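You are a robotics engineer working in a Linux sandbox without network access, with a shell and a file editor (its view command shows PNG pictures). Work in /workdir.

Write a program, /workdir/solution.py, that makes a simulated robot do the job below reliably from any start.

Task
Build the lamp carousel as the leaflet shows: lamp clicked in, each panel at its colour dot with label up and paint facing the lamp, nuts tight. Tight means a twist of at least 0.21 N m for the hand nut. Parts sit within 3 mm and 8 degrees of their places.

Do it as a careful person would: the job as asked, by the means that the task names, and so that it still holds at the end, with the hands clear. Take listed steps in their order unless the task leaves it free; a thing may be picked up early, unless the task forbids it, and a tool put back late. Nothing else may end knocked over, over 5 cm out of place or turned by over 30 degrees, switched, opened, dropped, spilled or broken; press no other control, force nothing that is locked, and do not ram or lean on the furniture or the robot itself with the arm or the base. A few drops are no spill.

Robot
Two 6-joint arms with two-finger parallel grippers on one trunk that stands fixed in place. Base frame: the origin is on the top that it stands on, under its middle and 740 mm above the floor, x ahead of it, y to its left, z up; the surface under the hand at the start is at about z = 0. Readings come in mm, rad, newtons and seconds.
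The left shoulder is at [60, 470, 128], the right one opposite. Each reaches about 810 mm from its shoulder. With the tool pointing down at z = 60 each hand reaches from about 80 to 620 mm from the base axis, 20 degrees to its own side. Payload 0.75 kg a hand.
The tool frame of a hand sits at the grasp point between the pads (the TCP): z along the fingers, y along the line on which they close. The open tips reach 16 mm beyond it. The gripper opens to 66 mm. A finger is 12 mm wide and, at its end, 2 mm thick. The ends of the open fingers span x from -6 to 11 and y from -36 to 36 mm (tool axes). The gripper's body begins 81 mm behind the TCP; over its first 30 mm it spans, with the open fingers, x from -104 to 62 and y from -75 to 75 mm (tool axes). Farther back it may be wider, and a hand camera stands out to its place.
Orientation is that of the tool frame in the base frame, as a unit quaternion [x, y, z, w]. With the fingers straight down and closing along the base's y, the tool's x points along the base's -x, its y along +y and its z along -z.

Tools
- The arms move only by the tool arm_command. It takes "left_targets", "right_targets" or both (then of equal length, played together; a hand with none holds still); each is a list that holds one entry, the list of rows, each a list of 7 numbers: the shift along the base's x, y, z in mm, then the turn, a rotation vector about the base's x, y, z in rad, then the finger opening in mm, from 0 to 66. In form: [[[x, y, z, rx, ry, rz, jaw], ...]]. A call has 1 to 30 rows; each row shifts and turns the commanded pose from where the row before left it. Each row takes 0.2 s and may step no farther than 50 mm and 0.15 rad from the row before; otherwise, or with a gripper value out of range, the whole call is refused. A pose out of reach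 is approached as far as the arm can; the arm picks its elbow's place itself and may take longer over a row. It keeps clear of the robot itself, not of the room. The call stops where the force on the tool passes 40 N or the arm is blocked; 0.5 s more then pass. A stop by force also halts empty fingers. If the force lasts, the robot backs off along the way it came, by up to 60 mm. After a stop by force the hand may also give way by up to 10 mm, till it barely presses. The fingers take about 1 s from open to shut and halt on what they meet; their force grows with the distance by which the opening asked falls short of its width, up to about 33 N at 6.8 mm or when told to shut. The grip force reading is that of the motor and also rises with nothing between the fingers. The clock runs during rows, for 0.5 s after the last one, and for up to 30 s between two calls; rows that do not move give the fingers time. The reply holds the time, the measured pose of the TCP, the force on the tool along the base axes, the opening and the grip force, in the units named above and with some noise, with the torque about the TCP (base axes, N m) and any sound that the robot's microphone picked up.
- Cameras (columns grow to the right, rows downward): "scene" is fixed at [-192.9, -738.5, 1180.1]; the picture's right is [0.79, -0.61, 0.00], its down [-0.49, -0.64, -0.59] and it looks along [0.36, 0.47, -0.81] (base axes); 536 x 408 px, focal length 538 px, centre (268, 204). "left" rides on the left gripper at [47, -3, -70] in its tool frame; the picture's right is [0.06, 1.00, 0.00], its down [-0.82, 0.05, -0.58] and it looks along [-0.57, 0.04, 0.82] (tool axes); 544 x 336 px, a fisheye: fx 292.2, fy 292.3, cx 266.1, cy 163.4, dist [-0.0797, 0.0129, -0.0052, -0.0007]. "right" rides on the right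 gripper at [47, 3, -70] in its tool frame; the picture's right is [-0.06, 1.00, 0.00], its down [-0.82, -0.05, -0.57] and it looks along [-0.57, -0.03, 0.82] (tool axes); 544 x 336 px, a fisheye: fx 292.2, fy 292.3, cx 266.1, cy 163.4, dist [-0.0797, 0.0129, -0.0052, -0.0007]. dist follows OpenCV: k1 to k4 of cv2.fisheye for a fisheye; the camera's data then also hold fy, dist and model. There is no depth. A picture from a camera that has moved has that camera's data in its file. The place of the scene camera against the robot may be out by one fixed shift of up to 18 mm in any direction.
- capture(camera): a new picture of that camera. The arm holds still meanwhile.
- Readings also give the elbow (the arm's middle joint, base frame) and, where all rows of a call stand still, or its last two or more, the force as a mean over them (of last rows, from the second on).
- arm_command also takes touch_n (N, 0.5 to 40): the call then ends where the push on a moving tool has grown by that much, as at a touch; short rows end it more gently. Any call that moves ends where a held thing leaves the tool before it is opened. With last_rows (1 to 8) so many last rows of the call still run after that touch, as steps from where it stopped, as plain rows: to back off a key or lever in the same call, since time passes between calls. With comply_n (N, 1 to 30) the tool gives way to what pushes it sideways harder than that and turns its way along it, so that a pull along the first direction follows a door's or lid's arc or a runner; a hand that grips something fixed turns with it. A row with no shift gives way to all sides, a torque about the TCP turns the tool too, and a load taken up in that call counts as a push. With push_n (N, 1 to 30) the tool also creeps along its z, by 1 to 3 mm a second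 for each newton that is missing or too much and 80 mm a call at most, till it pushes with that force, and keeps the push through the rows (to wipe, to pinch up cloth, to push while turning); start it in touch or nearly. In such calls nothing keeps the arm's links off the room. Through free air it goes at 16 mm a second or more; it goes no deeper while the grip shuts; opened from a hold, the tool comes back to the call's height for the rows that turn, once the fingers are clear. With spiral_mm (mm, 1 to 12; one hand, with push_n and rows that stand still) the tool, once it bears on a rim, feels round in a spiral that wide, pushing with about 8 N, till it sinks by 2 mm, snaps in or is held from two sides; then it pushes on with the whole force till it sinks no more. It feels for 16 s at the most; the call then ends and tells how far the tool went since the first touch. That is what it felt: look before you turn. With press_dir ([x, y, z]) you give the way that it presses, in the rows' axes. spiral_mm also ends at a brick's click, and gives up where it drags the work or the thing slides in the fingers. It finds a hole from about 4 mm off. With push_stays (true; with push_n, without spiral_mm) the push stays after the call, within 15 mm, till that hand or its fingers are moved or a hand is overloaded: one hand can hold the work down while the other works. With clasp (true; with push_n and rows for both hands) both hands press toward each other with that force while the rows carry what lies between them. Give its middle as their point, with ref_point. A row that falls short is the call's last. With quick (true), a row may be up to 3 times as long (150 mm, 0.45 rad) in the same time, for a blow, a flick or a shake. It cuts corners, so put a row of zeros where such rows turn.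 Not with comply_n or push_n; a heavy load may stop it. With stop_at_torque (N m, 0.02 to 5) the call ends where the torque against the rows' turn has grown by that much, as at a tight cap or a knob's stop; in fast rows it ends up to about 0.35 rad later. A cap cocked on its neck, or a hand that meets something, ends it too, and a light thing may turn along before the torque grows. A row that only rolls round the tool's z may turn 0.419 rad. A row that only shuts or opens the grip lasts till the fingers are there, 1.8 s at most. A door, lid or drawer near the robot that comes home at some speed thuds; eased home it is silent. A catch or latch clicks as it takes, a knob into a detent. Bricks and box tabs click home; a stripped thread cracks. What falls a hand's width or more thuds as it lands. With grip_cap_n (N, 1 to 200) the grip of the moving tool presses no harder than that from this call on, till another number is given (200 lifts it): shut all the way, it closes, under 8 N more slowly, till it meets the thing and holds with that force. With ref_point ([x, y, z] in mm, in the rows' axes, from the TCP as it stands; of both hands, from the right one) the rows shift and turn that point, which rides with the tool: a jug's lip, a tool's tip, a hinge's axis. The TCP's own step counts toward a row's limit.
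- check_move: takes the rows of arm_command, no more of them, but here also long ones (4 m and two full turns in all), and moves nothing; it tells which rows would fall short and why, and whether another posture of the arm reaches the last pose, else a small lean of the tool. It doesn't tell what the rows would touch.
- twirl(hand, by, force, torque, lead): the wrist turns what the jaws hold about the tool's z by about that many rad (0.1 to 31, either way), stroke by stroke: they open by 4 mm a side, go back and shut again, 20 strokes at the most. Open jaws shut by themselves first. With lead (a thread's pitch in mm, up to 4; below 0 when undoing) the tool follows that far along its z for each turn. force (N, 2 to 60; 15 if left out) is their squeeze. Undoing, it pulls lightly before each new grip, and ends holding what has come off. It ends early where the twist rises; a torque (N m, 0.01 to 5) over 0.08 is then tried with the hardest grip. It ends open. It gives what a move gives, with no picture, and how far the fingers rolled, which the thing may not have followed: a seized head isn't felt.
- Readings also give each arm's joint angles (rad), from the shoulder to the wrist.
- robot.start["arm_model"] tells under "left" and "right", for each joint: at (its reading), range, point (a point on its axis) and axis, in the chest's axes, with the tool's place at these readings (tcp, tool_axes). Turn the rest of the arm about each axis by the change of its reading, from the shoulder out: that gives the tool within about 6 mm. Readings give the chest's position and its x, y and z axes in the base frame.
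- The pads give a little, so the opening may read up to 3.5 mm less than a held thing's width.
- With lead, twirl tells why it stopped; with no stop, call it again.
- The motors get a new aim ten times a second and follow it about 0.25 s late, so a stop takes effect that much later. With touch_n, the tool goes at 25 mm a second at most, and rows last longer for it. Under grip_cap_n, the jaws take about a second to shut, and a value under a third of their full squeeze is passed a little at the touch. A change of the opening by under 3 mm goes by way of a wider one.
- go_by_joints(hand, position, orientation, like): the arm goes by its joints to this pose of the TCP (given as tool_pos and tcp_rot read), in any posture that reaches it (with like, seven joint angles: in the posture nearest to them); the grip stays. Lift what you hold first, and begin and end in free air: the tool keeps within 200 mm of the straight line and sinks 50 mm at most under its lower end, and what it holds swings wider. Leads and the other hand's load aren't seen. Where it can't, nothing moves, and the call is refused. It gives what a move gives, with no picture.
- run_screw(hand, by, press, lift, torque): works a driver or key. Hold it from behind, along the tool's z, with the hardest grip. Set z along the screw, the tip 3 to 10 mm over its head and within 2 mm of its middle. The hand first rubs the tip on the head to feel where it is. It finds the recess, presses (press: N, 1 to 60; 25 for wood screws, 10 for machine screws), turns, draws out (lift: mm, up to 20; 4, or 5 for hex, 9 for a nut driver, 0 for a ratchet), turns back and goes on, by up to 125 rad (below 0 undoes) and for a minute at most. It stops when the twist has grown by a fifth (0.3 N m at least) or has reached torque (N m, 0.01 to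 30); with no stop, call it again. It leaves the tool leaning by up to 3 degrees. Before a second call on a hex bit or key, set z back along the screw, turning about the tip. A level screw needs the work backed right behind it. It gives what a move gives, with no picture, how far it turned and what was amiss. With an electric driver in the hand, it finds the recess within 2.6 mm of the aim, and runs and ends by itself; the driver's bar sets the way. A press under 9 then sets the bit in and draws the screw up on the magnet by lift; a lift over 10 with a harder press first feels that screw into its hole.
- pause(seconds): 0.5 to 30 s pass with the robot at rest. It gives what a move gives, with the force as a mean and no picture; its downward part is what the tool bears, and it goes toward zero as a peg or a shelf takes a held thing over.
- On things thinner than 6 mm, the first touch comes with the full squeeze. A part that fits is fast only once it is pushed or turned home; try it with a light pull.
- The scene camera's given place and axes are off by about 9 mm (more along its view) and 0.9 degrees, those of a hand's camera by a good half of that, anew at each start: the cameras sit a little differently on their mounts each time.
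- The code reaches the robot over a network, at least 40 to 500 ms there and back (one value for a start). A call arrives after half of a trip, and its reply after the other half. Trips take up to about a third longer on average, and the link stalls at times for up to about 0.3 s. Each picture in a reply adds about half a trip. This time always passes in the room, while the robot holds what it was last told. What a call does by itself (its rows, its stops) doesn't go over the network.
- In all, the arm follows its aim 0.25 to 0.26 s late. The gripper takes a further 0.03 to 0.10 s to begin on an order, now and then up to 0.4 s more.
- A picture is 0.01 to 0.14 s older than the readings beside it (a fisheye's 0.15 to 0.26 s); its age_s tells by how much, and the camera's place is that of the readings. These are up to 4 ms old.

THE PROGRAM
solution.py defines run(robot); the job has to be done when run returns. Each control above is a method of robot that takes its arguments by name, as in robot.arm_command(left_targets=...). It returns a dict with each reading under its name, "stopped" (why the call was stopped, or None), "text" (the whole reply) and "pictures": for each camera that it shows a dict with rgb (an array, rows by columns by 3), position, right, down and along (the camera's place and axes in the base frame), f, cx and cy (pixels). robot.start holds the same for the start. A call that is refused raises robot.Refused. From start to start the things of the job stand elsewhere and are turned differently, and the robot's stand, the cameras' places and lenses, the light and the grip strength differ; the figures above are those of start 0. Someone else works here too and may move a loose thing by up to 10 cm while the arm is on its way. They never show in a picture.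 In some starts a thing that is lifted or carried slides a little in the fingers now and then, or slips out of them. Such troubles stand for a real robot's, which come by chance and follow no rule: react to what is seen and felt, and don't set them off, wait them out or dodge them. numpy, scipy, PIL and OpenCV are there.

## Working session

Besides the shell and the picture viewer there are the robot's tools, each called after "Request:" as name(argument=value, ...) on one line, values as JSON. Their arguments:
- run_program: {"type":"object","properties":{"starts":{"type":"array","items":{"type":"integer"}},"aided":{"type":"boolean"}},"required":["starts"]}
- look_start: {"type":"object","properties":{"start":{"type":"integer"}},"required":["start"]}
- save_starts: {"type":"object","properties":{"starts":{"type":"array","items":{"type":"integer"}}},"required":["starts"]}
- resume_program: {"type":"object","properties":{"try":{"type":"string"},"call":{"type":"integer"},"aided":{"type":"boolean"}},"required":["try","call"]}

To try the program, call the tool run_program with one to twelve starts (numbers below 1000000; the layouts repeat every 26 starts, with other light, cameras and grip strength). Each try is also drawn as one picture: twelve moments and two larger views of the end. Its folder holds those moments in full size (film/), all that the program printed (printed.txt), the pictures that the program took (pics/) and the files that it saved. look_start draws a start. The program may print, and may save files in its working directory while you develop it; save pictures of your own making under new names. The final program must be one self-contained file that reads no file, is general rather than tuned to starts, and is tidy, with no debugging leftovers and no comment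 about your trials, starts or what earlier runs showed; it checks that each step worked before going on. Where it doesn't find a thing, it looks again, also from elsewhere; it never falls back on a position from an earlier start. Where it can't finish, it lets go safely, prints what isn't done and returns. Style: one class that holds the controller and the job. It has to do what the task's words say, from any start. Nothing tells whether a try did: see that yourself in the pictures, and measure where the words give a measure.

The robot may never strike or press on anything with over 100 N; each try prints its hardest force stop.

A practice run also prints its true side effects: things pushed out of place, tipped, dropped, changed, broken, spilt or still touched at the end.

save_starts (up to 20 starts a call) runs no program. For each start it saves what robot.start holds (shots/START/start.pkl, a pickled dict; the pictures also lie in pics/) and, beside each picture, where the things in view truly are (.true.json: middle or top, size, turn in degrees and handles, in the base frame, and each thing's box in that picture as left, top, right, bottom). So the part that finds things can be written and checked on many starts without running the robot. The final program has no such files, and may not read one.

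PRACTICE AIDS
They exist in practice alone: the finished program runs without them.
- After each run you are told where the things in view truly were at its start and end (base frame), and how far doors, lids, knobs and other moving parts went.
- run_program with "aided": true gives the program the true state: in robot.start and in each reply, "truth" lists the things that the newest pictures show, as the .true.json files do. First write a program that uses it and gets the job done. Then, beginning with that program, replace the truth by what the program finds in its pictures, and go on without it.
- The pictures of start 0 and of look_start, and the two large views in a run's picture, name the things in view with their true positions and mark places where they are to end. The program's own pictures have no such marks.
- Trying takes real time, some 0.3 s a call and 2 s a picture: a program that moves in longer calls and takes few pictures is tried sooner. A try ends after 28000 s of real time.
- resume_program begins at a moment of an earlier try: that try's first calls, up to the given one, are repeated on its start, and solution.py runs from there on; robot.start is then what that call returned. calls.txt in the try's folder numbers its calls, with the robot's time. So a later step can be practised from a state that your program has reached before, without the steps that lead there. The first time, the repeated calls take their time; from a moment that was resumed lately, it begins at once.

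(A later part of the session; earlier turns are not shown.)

```bash
cd /workdir; cat src/d_core.py
```

```text
class Builder:
    """Keeps track of the arms and the parts, moves the arms, and does the job."""

    def __init__(self, robot):
        self.robot, self.rng = robot, np.random.default_rng(0)
        self.cov, self.things, self.arms = np.zeros((0, 0)), [], {}
        self.walls, self.base, self.stand, self.move, self.reply = UNSEEN_WALLS, None, None, None, robot.start
        self.clicked, self.fell_at, self.unseen, self.idling, self.misfits, self.to_do = False, None, 0, [], [], list(STEPS)
        for side in SHOULDER:
            tool = self.tool_reading(robot.start, side)
            joints = solve_joints(side, tool)[0]
            arm = self.arms[side] = Record(
                kind="hand", name=side, index=self.new_states(ARM_SIGMA), errors=np.zeros(24), joints=joints, command=tool,
                in_step=False, lag=np.zeros(6), opening=robot.start[side + "_width"], jaw=66.0, held=None, hold=None, mat=MAT,
                mount=inverse(tool) @ self.camera_reading(robot.start["pictures"][side]))
            arm.camera = Record(kind="camera", parent=arm, local=arm.mount, index=self.new_states(MOUNT_SIGMA))
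        self.left, self.right = self.arms.values()

    # ------------------------------------------------------------ what is believed

    def new_states(self, sigma):
        count = len(self.cov)
        self.cov = np.pad(self.cov, (0, len(sigma)))
        self.cov[count:, count:] = np.diag(np.square(sigma))
        return slice(count, len(self.cov))

    def add(self, kind, local, sigma, parent=None, name=None):
        thing = Record(kind=kind, name=name or kind, parent=parent, local=local, index=self.new_states(sigma))
        self.things.append(thing)
        return thing

    def assume(self, thing, parent, local, sigma):
        """Forgets what was known of a thing's pose and gives it a new one."""
        thing.parent, thing.local = parent, local
        self.cov[thing.index] = self.cov[:, thing.index] = 0
        self.loosen(thing, spread(*sigma))

    def loosen(self, thing, doubt):
        self.cov[thing.index, thing.index] += doubt

    def attach(self, thing, parent):
        """Lets a thing ride with another one from now on."""
        frame, slopes = self.frame(thing), self.relative_slopes(thing, parent)
        thing.parent, thing.local = parent, inverse(self.frame(parent)) @ frame
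        self.cov[thing.index] = slopes @ self.cov
        self.cov[:, thing.index] = self.cov @ slopes.T

    def frame(self, thing):
        if thing is None:
            return np.eye(4)
        if thing.kind == "hand":
            return chain(thing.name, thing.joints, thing.errors)[-1]
        return self.frame(thing.parent) @ thing.local

    def relative(self, thing, other):
        return inverse(self.frame(other)) @ self.frame(thing)

    def slopes(self, thing):
        """How each error in the filter twists a thing, in the robot's base frame."""
        if thing is None:
            return np.zeros((6, len(self.cov)))
        if thing.kind == "hand":
            frames, out = chain(thing.name, thing.joints, thing.errors), self.slopes(None)
            out[:, thing.index] = np.hstack([adjoint(frames[0]), joint_twists(frames), adjoint(frames[2])[:, :3],
                                             adjoint(frames[3])[:, :3], adjoint(frames[7])])
            return out
        out = self.slopes(thing.parent)
        out[:, thing.index] += adjoint(self.frame(thing))
        return out

    def relative_slopes(self, thing, other):
        return adjoint(inverse(self.frame(thing))) @ (self.slopes(thing) - self.slopes(other))

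    def doubt(self, thing, other):
        """The covariance of a thing's pose against another's, in the thing's axes."""
        slopes = self.relative_slopes(thing, other)
        out = slopes @ self.cov @ slopes.T
        return (out + out.T) / 2 + np.diag(np.repeat([0.1, 0.001], 3) ** 2)

    def correct(self, thing, other, twist, news):
        """Takes in a finding, with information news, that has moved a thing by this twist against another."""
        prior, goal = self.doubt(thing, other), self.relative(thing, other) @ from_twist(twist)
        gain = np.linalg.solve(prior, self.relative_slopes(thing, other) @ self.cov).T
        for share in (1, 0.7):
            change = gain @ to_twist(inverse(self.relative(thing, other)) @ goal) * share
            for arm in self.arms.values():
                arm.errors = arm.errors + change[arm.index]
            for each in self.things + [self.left.camera, self.right.camera]:
                each.local = each.local @ from_twist(change[each.index])
            if length(twist[3:]) < 0.01:
                break
        self.cov -= gain @ (prior - np.linalg.inv(np.linalg.inv(prior) + news)) @ gain.T
        self.cov = (self.cov + self.cov.T) / 2

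    def constrain(self, thing, other, twist, slopes, sigma):
        """Takes in that these measures of a thing's twist against another should come out as those of the twist given."""
        weighted = np.atleast_2d(slopes) / np.reshape(sigma, (-1, 1))
        news = weighted.T @ weighted
        self.correct(thing, other, np.linalg.solve(np.linalg.inv(self.doubt(thing, other)) + news, news @ twist), news)

    def solids(self, skip=(), cameras=False):
        """Everything that takes up room, in the base frame; for cameras, everything that hides something."""
        out = [] if cameras else ROBOT_SOLIDS + self.walls
        for thing in self.things:
            if not any(thing is each for each in skip):
                out += placed(self.frame(thing), SOLIDS[thing.kind])
        for arm in self.arms.values():
            if not any(arm is each for each in skip):
                frames = chain(arm.name, arm.joints, arm.errors)
                out += placed(frames[7], hand_solids(arm.opening) + finger_solids(arm.opening)) + placed(frames[3], [drum(48, -40, 340)])
        return out

    # ------------------------------------------------------------ seeing

    @staticmethod
    def camera_reading(picture):
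        axes = np.array([picture["right"], picture["down"], picture["along"]]).T
        return pose(Rotation.from_matrix(axes).as_matrix(), picture["position"])

    def snap(self, arm):
        """A picture from a hand's camera, with the fingers masked."""
        picture = self.robot.capture(camera=arm.name)["pictures"][arm.name]
        arm.joints = solve_joints(arm.name, self.camera_reading(picture) @ inverse(arm.mount))[0]
        return self.prepare(arm, picture)

    def prepare(self, arm, picture):
        arm.mat = mat_colour(picture["rgb"], arm.mat)
        shot = develop(picture, arm.mat)
        shot.arm, shot.joints = arm, [each.joints for each in self.arms.values()]
        if arm.held is None and arm.opening > 15:
            self.see(shot, arm, 0.6)
        shot.free &= ~self.finger_mask(shot, arm.opening)
        if arm.opening > 60:
            arm.window = Record(lens=picture, free=shot.free)
        return shot

    def finger_mask(self, shot, opening):
        mask, back = np.zeros(shot.free.shape, np.uint8), inverse(shot.arm.camera.local)
        for side in (-1, 1):
            corners = np.array([(-28, 7.2, -55), (-11.3, 2.5, -9.5), (-2, 0, 16), (7.8, 0, 16), (7.8, 1.9, 16), (13.4, 14.1, -12), (17.5, 23.3, -33)])
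            outline = project(shot.lens, apply(back, (corners + opening / 2 * Y) * (1, side, 1)))
            border = shot.lens["cx"] + side * 400
            cv2.fillPoly(mask, [np.round(np.vstack([outline, (border, outline[-1, 1] - 28), (border, 500)])).astype(np.int32)], 1)
        return cv2.dilate(mask, np.ones((9, 9), np.uint8)) > 0

    def visible_edges(self, thing, camera, others):
        """The edges of a thing that a camera at this pose would have in its line of sight."""
        frame = self.frame(thing)
        eye = apply(inverse(frame), camera[:3, 3])
        edges = EDGES[thing.kind](eye)
        own = hidden(eye, edges[:, :3], SOLIDS[thing.kind], -2.2)
        return edges[~(own | hidden(camera[:3, 3], apply(frame, edges[:, :3]), others, 0.8))]

    def match(self, shot, thing, slack=0):
        """The best match of a thing's edges in a picture, or None if too little of it is in view."""
        camera = shot.arm.camera
        frame, prior = self.relative(thing, camera), self.doubt(thing, camera) + slack
        if thing.kind == "hand":
            edges = finger_edges(thing.opening)
        else:
            edges = self.visible_edges(thing, self.frame(camera), self.solids((thing, shot.arm), cameras=True))
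        edges = edges[in_view(shot, project(shot.lens, apply(frame, edges[:, :3])))]
        if len(edges) < 12:
            return None
        tries = [fine_match(shot, edges, frame, prior, twist, (3, 2, 2)) for twist in rough_matches(shot, edges, frame, prior, self.rng)]
        best = max(tries, key=lambda found: found.score)
        best.edges = edges
        return best

    def see(self, shot, thing, least=0.5, slack=None):
        """Corrects the filter by a thing in a picture, allowing for the slack if it fits much better so.

        Tells whether it was found, or None if too little of it is in view.
        """
        found = self.match(shot, thing)
        if found is None:
            return None
        if slack is not None and (found.share < 0.7 or found.surprise > 14):
            wider = self.match(shot, thing, slack)
            if wider.share > least + 0.05 and wider.surprise < 16 and wider.score > found.score + 7:
                self.loosen(thing, slack)
                found = wider
        if found.share < least or found.surprise > 30:
            return False if len(found.edges) > 25 else None
        self.correct(thing, shot.arm.camera, found.twist, found.news)
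        return True

    # ------------------------------------------------------------ moving

    @staticmethod
    def tool_reading(reply, side):
        return pose(Rotation.from_quat(reply[side + "_tcp_rot"]).as_matrix(), reply[side + "_tool_pos"])

    def read(self, reply):
        self.reply = reply
        self.clicked |= any(sound in str(reply.get("heard")) for sound in ("snap", "click"))
        for arm in self.arms.values():
            arm.opening = reply[arm.name + "_width"]
            self.set_joints(arm, solve_joints(arm.name, self.tool_reading(reply, arm.name))[0])

    def set_joints(self, arm, joints):
        """The farther an arm has moved, the less is known of its remaining error."""
        travel, arm.joints = length((joints - arm.joints) * (1.5, 1.5, 1, 1, 1, 0.4)), joints
        if travel > 0.004:
            keep, drift = np.exp(-0.02 - travel / 0.6), slice(arm.index.start + DRIFT.start, arm.index.stop)
            arm.errors[DRIFT] *= keep
            self.cov[drift] *= keep
            self.cov[:, drift] *= keep
            self.cov[drift, drift] += np.diag(ARM_SIGMA[DRIFT] ** 2) * (1 - keep ** 2)

    def send(self, arm, commands, free=True, **options):
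        """Commands a hand through these poses. In free air the outcome teaches how the joints lag."""
        rows = []
        for command in commands:
            last = rows[-1] if rows else arm.command
            twist = to_twist(inverse(last) @ within_reach(arm.name, command))
            count = 1 + int(max(length(twist[:3]) / 48, length(twist[3:]) / 0.145))
            rows += [last @ from_twist(twist * (k + 1) / count) for k in range(count)]
        for first in range(0, len(rows), 30):
            path, steps = [arm.command], []
            for row in rows[first:first + 30]:
                # The robot adds up rounded steps, so the same is done here.
                way = (row - path[-1])[:3, 3].round(1)
                turn = Rotation.from_matrix(row[:3, :3] @ path[-1][:3, :3].T).as_rotvec(degrees=True).round(2) * DEG
                path.append(pose(Rotation.from_rotvec(turn).as_matrix() @ path[-1][:3, :3], path[-1][:3, 3] + way))
                steps.append([*way.tolist(), *turn.tolist(), arm.jaw])
            before, arm.command = arm.joints, path[-1]
            self.read(self.robot.arm_command(**{arm.name + "_targets": [steps]}, **options))
            if self.reply["stopped"] or any("out of reach" in key for key in self.reply):
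                self.lose_commands()
                if arm.held and "left the tool" in str(self.reply["stopped"]):
                    self.lose(arm)
                raise RuntimeError(f"the {arm.name} arm stopped: {self.reply['stopped'] or 'out of reach'}")
            self.learn_lag(arm, before, solve_joints(arm.name, np.array(path))[0], np.array(steps)[:, 3:6].any(), free)

    def learn_lag(self, arm, joints, aims, turned, free):
        """Each joint trails its aim by its sag and its friction; what that doesn't explain is kept for the next short move."""
        sag, friction = trailing(arm.name, aims)
        arm.lag = arm.lag * (0 if turned else 0.83)
        for rest, width in zip(aims[1:] - sag[1:] - arm.lag, friction[1:]):
            joints = np.clip(joints, rest - width, rest + width)
        arm.lag += 0.6 * free * (joints - arm.joints)

    def lose_commands(self):
        """After a stop the robot's commands are the poses that it measured then, which are only roughly known."""
        for arm in self.arms.values():
            arm.command, arm.in_step = chain(arm.name, arm.joints + 0.5 * trailing(arm.name, arm.joints)[0])[-1], False

    def regain_command(self, arm):
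        """Gives the robot its command as a whole pose, so that it is known again. The hand has to be in free air."""
        try:
            self.read(self.robot.go_by_joints(hand=arm.name, position=arm.command[:3, 3].tolist(),
                                              orientation=Rotation.from_matrix(arm.command[:3, :3]).as_quat().tolist()))
        except self.robot.Refused:
            return
        arm.in_step = not self.reply["stopped"]

    def slide(self, arm, way, point=(0, 0, 0), pace=12.0, free=True):
        """Shifts a point of the tool frame along a straight line."""
        count = max(2, int(np.ceil(length(way) / pace)))
        self.trace(arm, np.outer(np.arange(1, count + 1) / count, way), point, free)

    def trace(self, arm, offsets, point, free):
        """Leads a point of the tool frame through these offsets, without turning, making up for the joints' friction."""
        command, joints, commands = arm.command, arm.joints, []
        for target in apply(self.frame(arm), point) + offsets:
            frames = chain(arm.name, joints, arm.errors)
            place, twists = apply(frames[-1], point), joint_twists(frames)
            effect = twists[:3] + np.cross(twists[3:].T, place).T
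            step, (sag, friction) = target - place, trailing(arm.name, joints)
            for _ in range(2):
                command = pose(place=step) @ command
                aims = solve_joints(arm.name, pose(place=np.vstack([np.zeros(3), 0.01 * np.eye(3)])) @ command)[0]
                rest, slope = aims[0] - sag - 0.83 * arm.lag - joints, (aims[1:] - aims[0]).T / 0.01
                step = np.zeros(3)
                for _ in range(60):
                    lead = rest + slope @ step
                    change = lead - np.clip(lead, -friction, friction)
                    miss = target - place - effect @ change
                    if miss @ miss < 0.1 ** 2:
                        break
                    step = np.clip(step + 0.7 * miss, -20, 20)
            command, joints = pose(place=step) @ command, joints + change
            commands.append(command)
        self.send(arm, commands + [command], free)

    def push(self, arm, way, pace=3.0):
        """Shifts only the command, so that the arm presses with about a newton for each mm that it can't follow."""
        count = max(1, int(np.ceil(length(way) / pace)))
        self.send(arm, [pose(place=way * (k + 1) / count) @ arm.command for k in range(count)], free=False)

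    def settle(self, arm, goal, point=(0, 0, 0), within=0.5, tries=5):
        """Brings a point of the tool frame to a place. The height counts less."""
        for _ in range(tries):
            miss = goal - apply(self.frame(arm), point)
            if length(miss * (1, 1, 0.3)) < within:
                break
            self.slide(arm, miss, point)

    def set_jaw(self, arm, jaw, force=200):
        arm.jaw = float(np.clip(jaw, 0, 66))
        self.send(arm, [arm.command], free=False, grip_cap_n=force)

    def joints_for(self, arm, tools):
        """The joint readings at which the hand truly has these poses, and how far from its limits the arm is then."""
        guess = tools
        for _ in range(3):
            joints = solve_joints(arm.name, guess)[0]
            guess = tools @ inverse(chain(arm.name, joints, arm.errors)[-1]) @ chain(arm.name, joints)[-1]
        joints, stretch = solve_joints(arm.name, guess)
        return joints, np.minimum(stretch - 4, 100 * np.minimum(joints - JOINT_LOW, JOINT_HIGH - joints).min(-1))

    def room(self, arm, joints, solids, opening=None, load=None):
        """The least gap between a hand, with its forearm and the balls that it carries, and the solids."""
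        opening = max(arm.jaw, arm.opening * bool(arm.held)) if opening is None else opening
        own = np.vstack([finger_balls(opening), balls(hand_solids(opening))] + ([] if load is None else [load]))
        frames = chain(arm.name, joints, arm.errors)
        centres = np.concatenate([apply(frames[7], own[:, :3]), apply(frames[3], np.outer((150, 200, 250, 300), Z))], -2)
        return clearance(centres, np.r_[own[:, 3], [45] * 4], solids)

    def travel(self, arm, tool, optional=False):
        """Takes a hand to a pose through free air, around whatever is in the way. Tells whether there was a way."""
        if not arm.in_step and self.room(arm, arm.joints, self.solids((arm, arm.held))) > 15:
            self.regain_command(arm)
        goal, margin = self.joints_for(arm, tool)
        path = self.route(arm, arm.joints, goal) if margin > -3 else None
        if path is None:
            if optional:
                return False
            self.misfits.append((arm.name, tool))
            raise RuntimeError(f"the {arm.name} arm has no free way")
        steps = []
        for a, b in zip(path, path[1:]):
            fine = np.linspace(a, b, 60)
            tools = chain(arm.name, fine)[-1]
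            turns = Rotation.from_matrix(tools[1:, :3, :3] @ np.swapaxes(tools[:-1, :3, :3], 1, 2)).magnitude()
            effort = np.r_[0, np.cumsum(np.maximum(length(np.diff(tools[:, :3, 3], axis=0)) / 30, turns / 0.1))] + np.arange(60) * 1e-6
            count = int(effort[-1]) + 3
            done = np.cumsum(np.minimum(1, (np.minimum(np.arange(count), np.arange(count)[::-1]) + 1) / 2.5))
            leg = np.interp(done / done[-1] * effort[-1], effort, np.linspace(0, 1, 60))[:, None] * (b - a) + a
            sag, friction = trailing(arm.name, leg)
            steps.append(leg + sag + friction * np.clip((b - a) / 0.004, -1, 1))
        self.send(arm, chain(arm.name, np.vstack(steps + [steps[-1][-1:]]))[-1])
        return True

    def route(self, arm, start, goal):
        """A chain of free straight legs in joint space, found by growing a tree of legs from each end."""
        solids = self.solids((arm, arm.held))
        load = balls(placed(arm.held.local, SOLIDS[arm.held.kind])) if arm.held else None
        ends, weights = np.array([start, goal]), np.array([550, 500, 400, 250, 250, 90])
        end_tools, end_room = chain(arm.name, ends, arm.errors)[-1], self.room(arm, ends, solids, load=load)

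        def free_share(a, b):
            """How much of a leg keeps the margin, which is narrower near the ends."""
            shares = np.linspace(0, 1, int(length((a - b) * weights) / 9) + 3)[1:]
            for part in np.array_split(shares, 1 + len(shares) // 16):
                joints = a + part[:, None] * (b - a)
                tools = chain(arm.name, joints, arm.errors)[-1]
                away = length((tools[:, None, :3, 3] - end_tools[:, :3, 3]) * (1, 1, 0.15))
                need = np.minimum(margin, (end_room - 1.5 + margin / 130 * away).min(1))
                clear = (self.room(arm, joints, solids, load=load) > need) & (steepness(tools) > -0.1)
                if not clear.all():
                    return max(part[clear.argmin()] - 2 * shares[0], 0)
            return 1

        def grow(tree, target):
            path = min(tree, key=lambda each: length((each[-1] - target) * weights))
            share = free_share(path[-1], target)
            if share > 0:
                path = path + [path[-1] + share * (target - path[-1])]
                tree.append(path)
            return path, share

        def shortened(path):
            for k in range(len(path) - 2, 0, -1):
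                if free_share(path[k - 1], path[k + 1]) == 1:
                    del path[k]
            return path

        for margin, count in ((22, 80), (12, 160), (6, 400)):
            if free_share(start, goal) == 1:
                return ends
            trees = [[start]], [[goal]]
            for k, target in enumerate(self.waypoints(arm, ends, count)):
                path = grow(trees[k % 2], target)[0]
                rest, share = grow(trees[1 - k % 2], path[-1])
                if share == 1:
                    path = shortened(shortened(path + rest[-2::-1]))
                    return path[::-1] if k % 2 else path
        return None

    def waypoints(self, arm, ends, count):
        """Postures to try on the way: above and behind each of the two ends in turn, then random ones."""
        lifts = [shift(0, 0, up) @ chain(arm.name, ends)[-1] @ shift(0, 0, -back) for up, back in ((30, 0), (70, 0), (120, 0), (0, 60), (170, 0))]
        share, size = np.clip(self.rng.uniform(-0.7, 1.7, (count, 1)), 0, 1), self.rng.uniform(0.2, 1, (count, 1))
        tools = chain(arm.name, ends[0] + share * (ends[1] - ends[0]))[-1]
        inward = unit((SHOULDER[arm.name] - tools[:, :3, 3]) * (1, 1, 0))
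        offsets = size * (self.rng.normal(size=(count, 3)) * 70 + 190 * Z + inward * self.rng.uniform(-40, 200, (count, 1)))
        joints = solve_joints(arm.name, np.vstack([*lifts, pose(place=offsets) @ tools]))[0]
        joints[-count:] += size * self.rng.normal(size=(count, 6)) * (0, 0, 0, 0.2, 0.25, 0.3)
        return np.clip(joints, np.maximum(JOINT_LOW, (-9, -9, 0.55, -9, -9, -9)), JOINT_HIGH)
```

```bash
cd /workdir; cat src/e_hands.py
```

```text
    # ------------------------------------------------------------ choosing grips and views

    def other(self, arm):
        return self.right if arm is self.left else self.left

    def merit(self, arm, tools, rise, opening, solids):
        """How comfortable each tool pose is, also when drawn back or raised; below zero it is of no use."""
        flat = tools.reshape(-1, 4, 4)
        joints, margin = self.joints_for(arm, np.array([flat, flat @ shift(0, 0, -HOVER), shift(0, 0, rise) @ flat]))
        margin, room = margin.min(0), np.zeros(len(flat))
        room[(margin > 0) & (steepness(flat) > 0)] = 12
        for postures in joints:
            good = np.flatnonzero(room > 1.5)
            if len(good):
                room[good] = np.minimum(room[good], self.room(arm, postures[good], solids, opening))
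        out = np.sqrt(np.clip(margin / 30, 0, 1)) * (abs(room) / 12) ** 0.7 * (1 - 0.03 * joints[0, :, 5] ** 2) * (1 - 0.1 * joints[0, :, 3] ** 2)
        for side, tool in self.misfits:
            out *= 1 - 0.8 * (side == arm.name) * np.exp(-(((flat - tool)[:, :3] * (2, 2, 2, 0.015)) ** 2).sum((1, 2)))
        return np.where(room > 1.5, out, -1).reshape(tools.shape[:-2])

    def seat_merit(self, arm, thing, seat, options=None):
        """The merit of each of these grips, or of the usual ones, for each turn of a part that sits in a seat."""
        hold = HOLDS[thing.kind]
        options = hold.grips if options is None else options
        tools = self.frame(seat.parent) @ seat.local @ hold.turns[:, None] @ options @ shift(0, 0, -seat.slack)
        merit = self.merit(arm, tools, seat.gates[0] + 8, min(hold.opening, hold.width + 10), self.solids((thing, self.left, self.right)))
        return merit * np.exp(-(np.arccos(np.clip(-options[:, 2, 2], -1, 1)) / seat.lean) ** 2)

    def plan(self, thing, seat, stops=(), least=0.25):
        """The next move that brings a part to a seat, by way of one of the stops if need be."""
        hold = HOLDS[thing.kind]
        upright = hold.grips[:, 2, 2] ** 2 * np.where(hold.grips[:, 2, 0] > 0.01, 0.9, 1)

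        def merits(place):
            return [self.seat_merit(arm, thing, place) for arm in self.arms.values()]

        def lifting(frame, place):
            return merits(seat_on(None, frame, place.gates[0] + 10, slack=place.slack))

        def hop(start, end, place):
            moves = []
            for arm, here, there in zip(self.arms.values(), start, end):
                merit = np.maximum(here.max(0), 0) * np.maximum(there.max(0), 0) * upright
                best = merit.argmax()
                moves.append(Record(merit=merit[best], arm=arm, hold=hold, grip=hold.turns[here[:, best].argmax()] @ hold.grips[best], seat=place))
            return max(moves, key=lambda move: move.merit)

        start, end = lifting(self.frame(thing), thing.seat), merits(seat)
        moves = [hop(start, end, seat)]
        for stop in stops if moves[0].merit < least else ():
            middle = lifting(self.frame(stop.parent) @ stop.local, stop)
            moves.append(hop(start, middle, stop))
            moves[-1].merit = 0.6 * min(moves[-1].merit, hop(middle, end, seat).merit)
        return max(moves, key=lambda move: move.merit)

    def destination(self, move, seats):
        """The seat that a part in the hand can go to with the grip as it truly is, the first one for choice, or None."""
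        thing, usual, grip = move.arm.held, HOLDS[move.arm.held.kind], inverse(move.arm.held.local)
        if length(apply(grip, PINCH) - apply(move.grip, PINCH)) < 7 and length(grip[2, :3] - move.grip[2, :3]) < 0.15:
            if move.seat:
                return move.seat
            grip = move.grip
        if move.hold.width != usual.width or apply(grip, PINCH)[2] < apply(usual.grips[0], PINCH)[2] - 25:
            return None
        merits = [self.seat_merit(move.arm, thing, seat, grip[None]).max() * (0.4 if k else 1) for k, seat in enumerate(seats)]
        return seats[np.argmax(merits)] if max(merits) > 1e-3 else None

    def expected_news(self, arm, thing, camera, solids):
        """What a picture from this camera pose would tell about a thing."""
        edges, frame = self.visible_edges(thing, camera, solids), inverse(camera) @ self.frame(thing)
        edges = edges[in_view(arm.window, project(arm.window.lens, apply(frame, edges[:, :3])))]
        if len(edges) < 15:
            return np.zeros((6, 6))
        _, normals, slope = edge_geometry(arm.window, edges, frame)
        return edge_news(slope, normals, np.full(len(edges), 0.5), np.zeros(len(edges)))[0]

    def viewpoints(self, arm, point, solids, near=140, far=280):
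        """Tool poses in free air from which the camera has a point in view, the nearest first."""
        yaw, lean, off, aside, distance = self.rng.uniform((-np.pi, -0.2, 0.25, -0.2, near), (np.pi, 1.1, 0.65, 0.2, far), (500, 5)).T
        target = arm.camera.local[:3, 3] + distance[:, None] * unit(np.c_[-np.sin(off), aside, np.cos(off)])
        tools = pose(place=point) @ pointing(yaw, lean) @ pose(place=-target)
        joints, margin = self.joints_for(arm, tools)
        good = np.flatnonzero((margin > 8) & (abs(joints[:, 5]) < 2.2) & (abs(joints[:, 3]) < 1.6))
        good = good[self.room(arm, joints[good], solids, 66) > 24] if len(good) else good
        return tools[good[np.argsort(distance[good])]]

    def watch(self, arm, thing, anchor, room_for=()):
        """Takes a hand to where its camera tells most about the foot of a thing against another one."""
        frame, prior = self.frame(thing), self.doubt(thing, anchor) + np.diag(np.repeat([1, 0.01], 3) ** 2)
        tools = self.viewpoints(arm, frame[:3, 3], self.solids((arm,)) + list(room_for))
        tools = tools[np.unique((np.linspace(0, 1, 24, endpoint=False) ** 1.5 * len(tools)).astype(int))[:len(tools)]]
        hiding = [self.solids((arm, each), cameras=True) for each in (thing, anchor)]
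        carry, costs = adjoint(self.relative(anchor, thing)), []
        for tool in tools:
            own, frames = (self.expected_news(arm, each, tool @ arm.camera.local, solids) for each, solids in zip((thing, anchor), hiding))
            vague = np.diag(np.repeat([3, 0.02], 3) ** -2.0)
            noise = np.linalg.inv(own + 1e-4 * vague) + carry @ np.linalg.inv(frames + vague) @ carry.T
            left = prior - prior @ np.linalg.solve(prior + noise, prior)
            costs.append(np.diag(left) @ (1, 1, 0.3, 900, 900, 900 * (len(HOLDS[thing.kind].turns) < 24)))
        return any(self.visit(arm, tool) for tool in tools[np.argsort(costs)[:4]])

    def visit(self, arm, tool):
        """Takes a hand to a viewpoint and gets empty fingers out of the picture. Tells whether there was a way."""
        arrived = self.travel(arm, tool, optional=True)
        if arrived and arm.held is None and arm.jaw < 60:
            self.set_jaw(arm, 66)
        return arrived

    def park(self, arm):
        """Takes a hand back towards its own shoulder, high above the work."""
        side = np.sign(SHOULDER[arm.name][1])
        tool = shift(250, side * 370, 290) @ pointing(-side * 0.5, 0)
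        if length(self.frame(arm)[:3, 3] - tool[:3, 3]) > 20:
            self.travel(arm, tool)

    # ------------------------------------------------------------ taking and putting

    def servo(self, arm, goal, point, look, near, turn_within):
        """Moves and looks until a hand is near the pose that goal() gives, best of all at one point of its tool frame."""
        for step in range(5):
            tool = goal()
            miss = length((apply(tool, point) - apply(self.frame(arm), point)) * (1, 1, 0.4))
            if miss > 20 or step < 3 and length(to_twist(inverse(self.frame(arm)) @ tool)[3:]) > turn_within:
                self.travel(arm, tool)
            elif step and miss < near:
                return
            self.settle(arm, apply(tool, point), point, near / 2, 2)
            look()

    def locate(self, arm, thing):
        """Finds a thing in a new picture. It may have been shifted a little, or what it stands in may have."""
        shot = self.snap(arm)
        if thing.seat.slack or thing is self.other(arm).held:
            found = self.see(shot, thing, 0.45, tumbled(thing.kind, 4, 0.04))
        elif thing.parent is None:
            found = self.see(shot, thing, 0.5, SHIFTED + (thing.kind == "nut") * spread(0, 0, 0, 0, 0, 0.25))
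        else:
            under, found = self.see(shot, thing.parent, 0.45, SHIFTED), self.see(shot, thing, 0.45)
            if not under and found is False:
                self.loosen(thing.parent, SHIFTED)
                found = self.see(shot, thing, 0.6)
            found = found or under
        if not found:
            raise RuntimeError(f"the {thing.name} isn't where it was")

    def approach(self, thing, move):
        """Brings the open fingers round a thing, or as far round a fallen one as the table lets them."""
        arm, blocked = move.arm, thing.seat.slack > 0 and thing.parent is None
        arm.hold, arm.jaw = move.hold, float(move.hold.opening)
        self.servo(arm, lambda: self.frame(thing) @ move.grip @ shift(0, 0, -HOVER), PINCH, lambda: self.locate(arm, thing), 8, 1.5 * DEG)
        for back, within in ((22, 3), (thing.seat.slack + 1, 0.8)) if blocked else ((22, 3), (7, 2), (0, 0.8)):
            self.settle(arm, apply(self.frame(thing) @ move.grip, PINCH - back * Z), PINCH, within, 4)
        if blocked:
            self.slide(arm, apply(self.frame(thing) @ move.grip, PINCH) - apply(self.frame(arm), PINCH), PINCH, 4, False)

    def shut_on(self, arm, thing, force):
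        self.set_jaw(arm, 0, force)
        if not self.feels(arm):
            raise RuntimeError(f"the fingers missed the {thing.name}")

    def take(self, thing, move):
        self.approach(thing, move)
        self.shut_on(move.arm, thing, move.hold.force)
        self.grasped(move.arm, thing)
        self.settle(move.arm, apply(self.frame(move.arm), PINCH) + (thing.seat.gates[0] + 12) * Z, PINCH, 2, 2)
        self.check_load(move.arm, self.snap(move.arm))

    @staticmethod
    def feels(arm):
        return max(arm.hold.width - 5, 0.8) < arm.opening < arm.hold.width + 3

    def grasped(self, arm, thing):
        """The fingers have centred a part between them, and turned it to lie along their pads."""
        arm.held, self.unseen, thin = thing, 0, arm.hold.width < 5
        self.attach(thing, arm)
        pinch, across = apply(inverse(thing.local), PINCH), thing.local[1, :3]
        middle = pinch * (0, thin, 1) + 85 * unit(pinch * (1, 1, 0)) * (thing.kind == "ring")
        self.loosen(thing, self.play(arm, 0.6, 1.5, 0.012, 0.03) + (thing.kind == "nut") * spread(1, 1, 1, 0, 0, 0.1))
        axes = [Z] + [np.cross(Z, X if thin else unit(middle * (1, 1, 0)))] * (thin or thing.kind == "ring")
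        slopes = np.array([np.r_[across, np.cross(middle, across)]] + [np.r_[0, 0, 0, np.cross(axis, across)] for axis in axes])
        miss = np.array([apply(thing.local, middle)[1]] + [axis @ across for axis in axes])
        self.constrain(thing, arm, np.linalg.lstsq(slopes, -miss, rcond=None)[0], slopes, [0.25] + [0.003 if thin else 0.012] * len(axes))

    @staticmethod
    def play(arm, along, across, pitch, roll):
        """Doubt about a held part: shifts along and across the pads, and turns within them and against them."""
        about, loose = adjoint(inverse(arm.held.local) @ pose(place=PINCH)), 0.15 if arm.hold.width < 5 else 1
        return about @ spread(along, loose * across, along, loose * roll, pitch, loose * roll) @ about.T

    def check_load(self, arm, shot):
        """Finds the part that a hand holds in a picture; it may have slid or swung."""
        if not self.feels(arm):
            raise RuntimeError(f"the {arm.held.name} has slipped out")
        self.loosen(arm.held, self.play(arm, 0.15, 0.1, 0.002, 0.001))
        for least, slack in ((0.45, (3, 0.7, 0.05, 0.01)), (0.5, (4, 0.7, 0.25, 0.01)), (0.6, (4, 3, 0.1, 0.1))):
            found = self.see(shot, arm.held, least, self.play(arm, *slack))
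            if found is not False:
                break
        self.unseen = 0 if found else self.unseen + (found is False)
        if self.unseen: self.note("UNSEEN", self.unseen, arm.held.name)
        if self.unseen > 3:
            raise RuntimeError(f"the {arm.held.name} doesn't show in the hand")

    def look_over(self, arm, seat, lookers):
        """Finds a held part and what it is to go on in new pictures."""
        for looker in lookers:
            shot = self.snap(looker)
            if seat.parent is not None and self.see(shot, seat.parent, 0.45, SHIFTED) is False:
                raise RuntimeError(f"the {seat.parent.name} isn't where it was")
            if seat.parent is not None and arm.held.kind == "nut":
                self.see(shot, *self.named("ring"))
            self.check_load(arm, shot)

    def put(self, arm, seat):
        """Lets the part in a hand down into a seat while the other hand watches. Returns its pose there."""
        thing, helper = arm.held, self.other(arm)
        local = seat.local @ HOLDS[thing.kind].turns[self.seat_merit(arm, thing, seat, inverse(thing.local)[None]).argmax()]

        def goal(height):
            return self.frame(seat.parent) @ shift(0, 0, height) @ local @ inverse(thing.local)

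        def aim(gate, views):
            for view in range(views):
                if view == 0 or np.linalg.eigvalsh(self.doubt(thing, seat.parent)[:2, :2])[-1] > 0.5 ** 2:
                    self.watch(helper, thing, seat.parent, placed(goal(0), SWEEP if thing.kind == "nut" else hand_solids(arm.opening)))
                    self.look_over(arm, seat, [helper])
            self.servo(arm, lambda: goal(gate + 5), thing.local[:3, 3], lambda: self.look_over(arm, seat, (arm, helper)), 2.5, DEG)

        self.travel(arm, goal(seat.gates[0] + 13))
        self.look_over(arm, seat, [arm])
        if seat.parent is None:
            self.lower(arm, local, seat, 12, 0)
            return local
        for gate, end in zip(seat.gates, [height + 8 for height in seat.gates[1:]] + [0]):
            for attempt, feeler in enumerate(FEELERS):
                aim(gate, 2 if attempt == 0 else int(attempt % 3 == 2))
                aimed = local @ shift(*feeler, 0)
                self.settle(arm, apply(self.frame(seat.parent) @ aimed, (gate + 3) * Z), thing.local[:3, 3], 0.45)
                passed = self.lower(arm, aimed, seat, gate, end)
                if self.bites(arm) if thing.kind == "nut" else passed and (end or self.is_down(arm, aimed, seat)):
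                    break
                self.loosen(thing, self.play(arm, 0.7, 0.2, 0.01, 0.003))
                self.slide(arm, (gate + 6 - self.height_over(thing, seat)) * Z, thing.local[:3, 3], free=False)
            else:
                raise RuntimeError(f"the {thing.name} doesn't go in")
        return local

    def height_over(self, thing, seat):
        return (inverse(seat.local) @ self.relative(thing, seat.parent))[2, 3]

    def lower(self, arm, local, seat, gate, end):
        """Lets a part down past a gate, in steps so short that it only leans where it catches. Tells whether it got down."""
        thing = arm.held
        for height in [level for level in (gate - 3, gate - 8, gate - 17, gate - 45, gate - 85) if level > end + 2] + [end]:
            lever = 0.7 * (gate - height) * Z
            point = apply(thing.local, lever)
            for _ in range(2):
                self.slide(arm, apply(self.frame(seat.parent) @ local, lever + height * Z) - apply(self.frame(arm), point), point, 6, False)
                self.note("lower", height, to_twist(inverse(local) @ self.relative(thing, seat.parent)) * np.repeat([1, 1 / DEG], 3), self.reply[arm.name + "_contact_force"])
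                if self.height_over(thing, seat) < height + (5 if height == gate - 3 else 3):
                    break
            else:
                return False
        return True

    def is_down(self, arm, local, seat):
        """Looks whether a part has truly gone down, and not just slid up in the fingers, and helps it on."""
        for _ in range(3):
            self.loosen(arm.held, self.play(arm, 0.7, 0.2, 0.005, 0.003))
            self.look_over(arm, seat, (arm, self.other(arm)))
            self.note("down?", to_twist(inverse(local) @ self.relative(arm.held, seat.parent)) * np.repeat([1, 1 / DEG], 3))
            if self.height_over(arm.held, seat) < 3:
                return True
            if not self.lower(arm, local, seat, 0, 0):
                break
        return False

    def release(self, arm, seat, local):
        """Lets go of a part. A panel is first held loosely until it has come to rest."""
        thing = arm.held
        if thing.kind == "panel":
            self.set_jaw(arm, LOOSELY)
            self.send(arm, [arm.command] * 6, free=False)
        self.set_jaw(arm, min(arm.hold.opening, arm.hold.width + 10))
        arm.held, thing.seat = None, seat
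        self.assume(thing, seat.parent, local, (0.6, 0.6, 0.6, 0.01, 0.02, 0.015) if seat.parent else (2, 2, 0.02, 1e-4, 1e-4, 0.2 if thing.kind == "nut" else 0.03))
        self.slide(arm, -35 * self.frame(arm)[:3, 2], PINCH)

    def leans(self, panel):
        """Tells whether a panel leans in its slot, from pictures that show it nearly edge-on."""
        slot, scores = self.frame(self.base) @ panel.seat.local, np.zeros(len(STANCES))
        edges = apply(slot, lattice([0], (-25, 25), (60, 90, 118)))

        def liking(eye):
            way = unit(apply(inverse(slot), eye) - 80 * Z)
            return 0.15 * (way[0] > 0) - 2 * abs(abs(way[0]) - 0.3) - abs(way[2] - 0.55) - hidden(eye, edges, solids).mean()

        def suppose(stance):
            self.assume(panel, self.base, panel.seat.local @ stance, (0.4, 0.6, 0.3, 0.003, 0.003, 0.008))

        for _ in range(4):
            solids = self.solids((panel, self.left, self.right), cameras=True)
            shot = self.look_at(apply(slot, 55 * Z), 170, 280, liking)
            for k, stance in enumerate(STANCES if self.see(shot, self.base, 0.45) else ()):
                suppose(stance)
                if found := self.match(shot, panel):
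                    scores[k] += (found.fits - 0.5) @ found.edges[:, 2] / 120 - 0.2 * found.surprise
            self.note("STANCE", panel.name, scores.round(1), "way", unit(apply(inverse(slot), self.camera_of(shot)[:3, 3]) - 80 * Z))
            if scores.max() > max(np.median(scores) + 10, 0):
                break
        suppose(STANCES[scores.argmax()])
        self.real(panel)
        return scores.argmax() > 0

    def stand_upright(self, panel):
        """Nudges a panel that leans with loosely closed fingers, until it stands upright."""
        for _ in range(3):
            if not self.leans(panel):
                return
            move = self.plan(panel, panel.seat)
            self.note("STRAIGHTEN", panel.name, move.arm.name, round(move.merit, 3), "lean", round(np.arccos(-move.grip[2, 2] * 0.99999) / DEG))
            if move.merit <= 0:
                break
            self.park(self.other(move.arm))
            self.approach(panel, move)
            self.set_jaw(move.arm, LOOSELY)
            self.settle(move.arm, apply(self.frame(self.base) @ panel.seat.local @ move.grip, PINCH), PINCH, 0.8)
            move.arm.held = panel
            self.release(move.arm, panel.seat, panel.seat.local)
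        print(f"The {panel.name} may still lean in its slot.")

    # ------------------------------------------------------------ screwing

    def roll(self, arm, angle, down=0.0, lead=0.0):
        """Turns a hand about its own axis while it goes down and its joints' aims change by lead. Returns the wrist's twist."""
        start, shares = chain(arm.name, solve_joints(arm.name, arm.command)[0] + lead)[-1], np.linspace(0, 1, 2 + int(abs(angle) / 0.144))[1:]
        self.send(arm, start @ shift(0, 0, down * shares) @ spin(2, angle * shares), free=False)
        self.note("roll", round(angle, 2), "T", self.reply[arm.name + "_torque"], "F", self.reply[arm.name + "_contact_force"], "w", arm.opening, "lag6", round(solve_joints(arm.name, arm.command)[0][5] - arm.joints[5], 3), "nut in tool", [apply(self.relative(each, arm), 11 * Z).round(1) for each in self.named("nut") if length(self.relative(each, arm)[:3, 3]) < 50])
        return -arm.command[:3, 2] @ self.reply[arm.name + "_torque"]

    def wrist_range(self, arm, limit):
        """The angles between which a hand that stands over the carousel can roll freely."""
        angles, now = np.linspace(-limit - 0.2, limit + 0.2, 25), np.clip(arm.joints[5], -limit, limit)
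        room = self.room(arm, arm.joints + np.outer(angles - arm.joints[5], np.eye(6)[5]), self.solids((arm, arm.held, *self.family(self.base))))
        ends = angles[(room < 8) | (abs(angles) > limit + 0.1)]
        return max(ends[ends < now], default=now - 0.2) + 0.2, min(ends[ends > now], default=now + 0.2) - 0.2

    def bites(self, arm):
        """Gives a nut that rests on its rod a first turn, and tries with a light pull whether the thread holds it."""
        arm.held.turned = min(2.6, self.wrist_range(arm, 2.75)[1] - arm.joints[5])
        self.roll(arm, arm.held.turned, 2.5)
        pressing, height = arm.command, self.frame(arm)[2, 3]
        self.slide(arm, 5 * Z, PINCH, free=False)
        self.note("PULL", round(self.frame(arm)[2, 3] - height, 1), self.reply[arm.name + "_contact_force"])
        if self.frame(arm)[2, 3] < height + 0.7:
            self.send(arm, [pressing @ shift(0, 0, -2.5)], free=False)
            return True
        self.roll(arm, -arm.held.turned)
        return False

    def regrip(self, arm, nut, wrist, force):
        """Lets go of a nut on its rod, turns the wrist back to an angle and grips the nut again."""
        self.set_jaw(arm, 38)
        self.roll(arm, wrist - arm.joints[5], 0, nut.eased)
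        nut.eased = 0
        self.loosen(nut, spread(0, 0, 0.2, 0, 0, 0.15))
        self.locate(arm, nut)
        for _ in range(2):
            miss = apply(self.frame(nut), (11 + 7 * length(self.frame(arm)[:2, 2])) * Z) - apply(self.frame(arm), SPINDLE)
            if length(miss * (1, 1, 0.8)) > 1.8:
                self.slide(arm, miss, SPINDLE)
        self.shut_on(arm, nut, force)

    def turn_nut(self, arm, nut, angle):
        """Turns a nut with the big joints at ease, so that they give way to any side. Returns the twist."""
        lead = (solve_joints(arm.name, arm.command)[0] - arm.joints - trailing(arm.name, arm.joints)[0]) * (1, 1, 1, 0, 0, 0)
        twist = self.roll(arm, angle, LEAD * angle * (nut.turned < RUN_DOWN), -lead)
        nut.eased += lead
        nut.turned += angle
        nut.local = nut.local @ spin(2, -angle)
        nut.local[2, 3] = THREAD_START - LEAD * min(nut.turned, RUN_DOWN)
        return twist

    def tighten(self, arm, nut, limit, twists):
        """Turns a nut on in short steps, but not so far that it works out of the fingers. Tells whether it is tight."""
        start = self.relative(nut, arm)[:2, 3]
        while arm.joints[5] < limit and length(self.relative(nut, arm)[:2, 3] - start) < 2.5 and arm.opening > arm.hold.width - 0.7:
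            twists.append(self.turn_nut(arm, nut, 0.25) - np.median(self.idling))
            self.note("TWISTS", np.round(twists, 2), "grip", self.reply[arm.name + "_gripper_force"])
            if twists[-1] > 1.6 * TIGHT or sum(np.array(twists) > 1.1 * TIGHT) > 3:
                return True
        return False

    def screw_down(self, nut, move):
        """Runs a nut down with a light grip, then turns it on in short steps with the hardest one until it is tight."""
        arm = move.arm
        self.park(self.other(arm))
        if length(self.relative(nut, arm)[:3, 3]) > 40:
            merit = self.seat_merit(arm, nut, seat_on(None, self.frame(nut), 2), move.grip[None])
            move.grip = HOLDS["nut"].turns[merit.argmax()] @ move.grip
            self.approach(nut, move)
        (low, high), nut.eased = self.wrist_range(arm, 2.15), 0
        if high - low < 1:
            raise RuntimeError("the hand has no room to turn the nut")
        while nut.turned < RUN_DOWN - 0.5:
            angle = min(high - low, RUN_DOWN - 0.3 - nut.turned)
            self.regrip(arm, nut, np.clip(-angle / 2, low, high - angle), 20)
            self.idling.append(self.turn_nut(arm, nut, angle))
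        twists = [0]
        for _ in range(6):
            self.regrip(arm, nut, np.clip(-1.2, low, high - 1), 200)
            if self.tighten(arm, nut, high, twists):
                break
        self.set_jaw(arm, 38)
        self.slide(arm, -35 * self.frame(arm)[:3, 2], PINCH)
        if max(twists) < 1.1 * TIGHT:
            raise RuntimeError("the nut doesn't get tight")
        self.loosen(nut, spread(0, 0, 0.2, 0, 0, 0.2))
        self.locate(arm, nut)
        self.real(nut)
```

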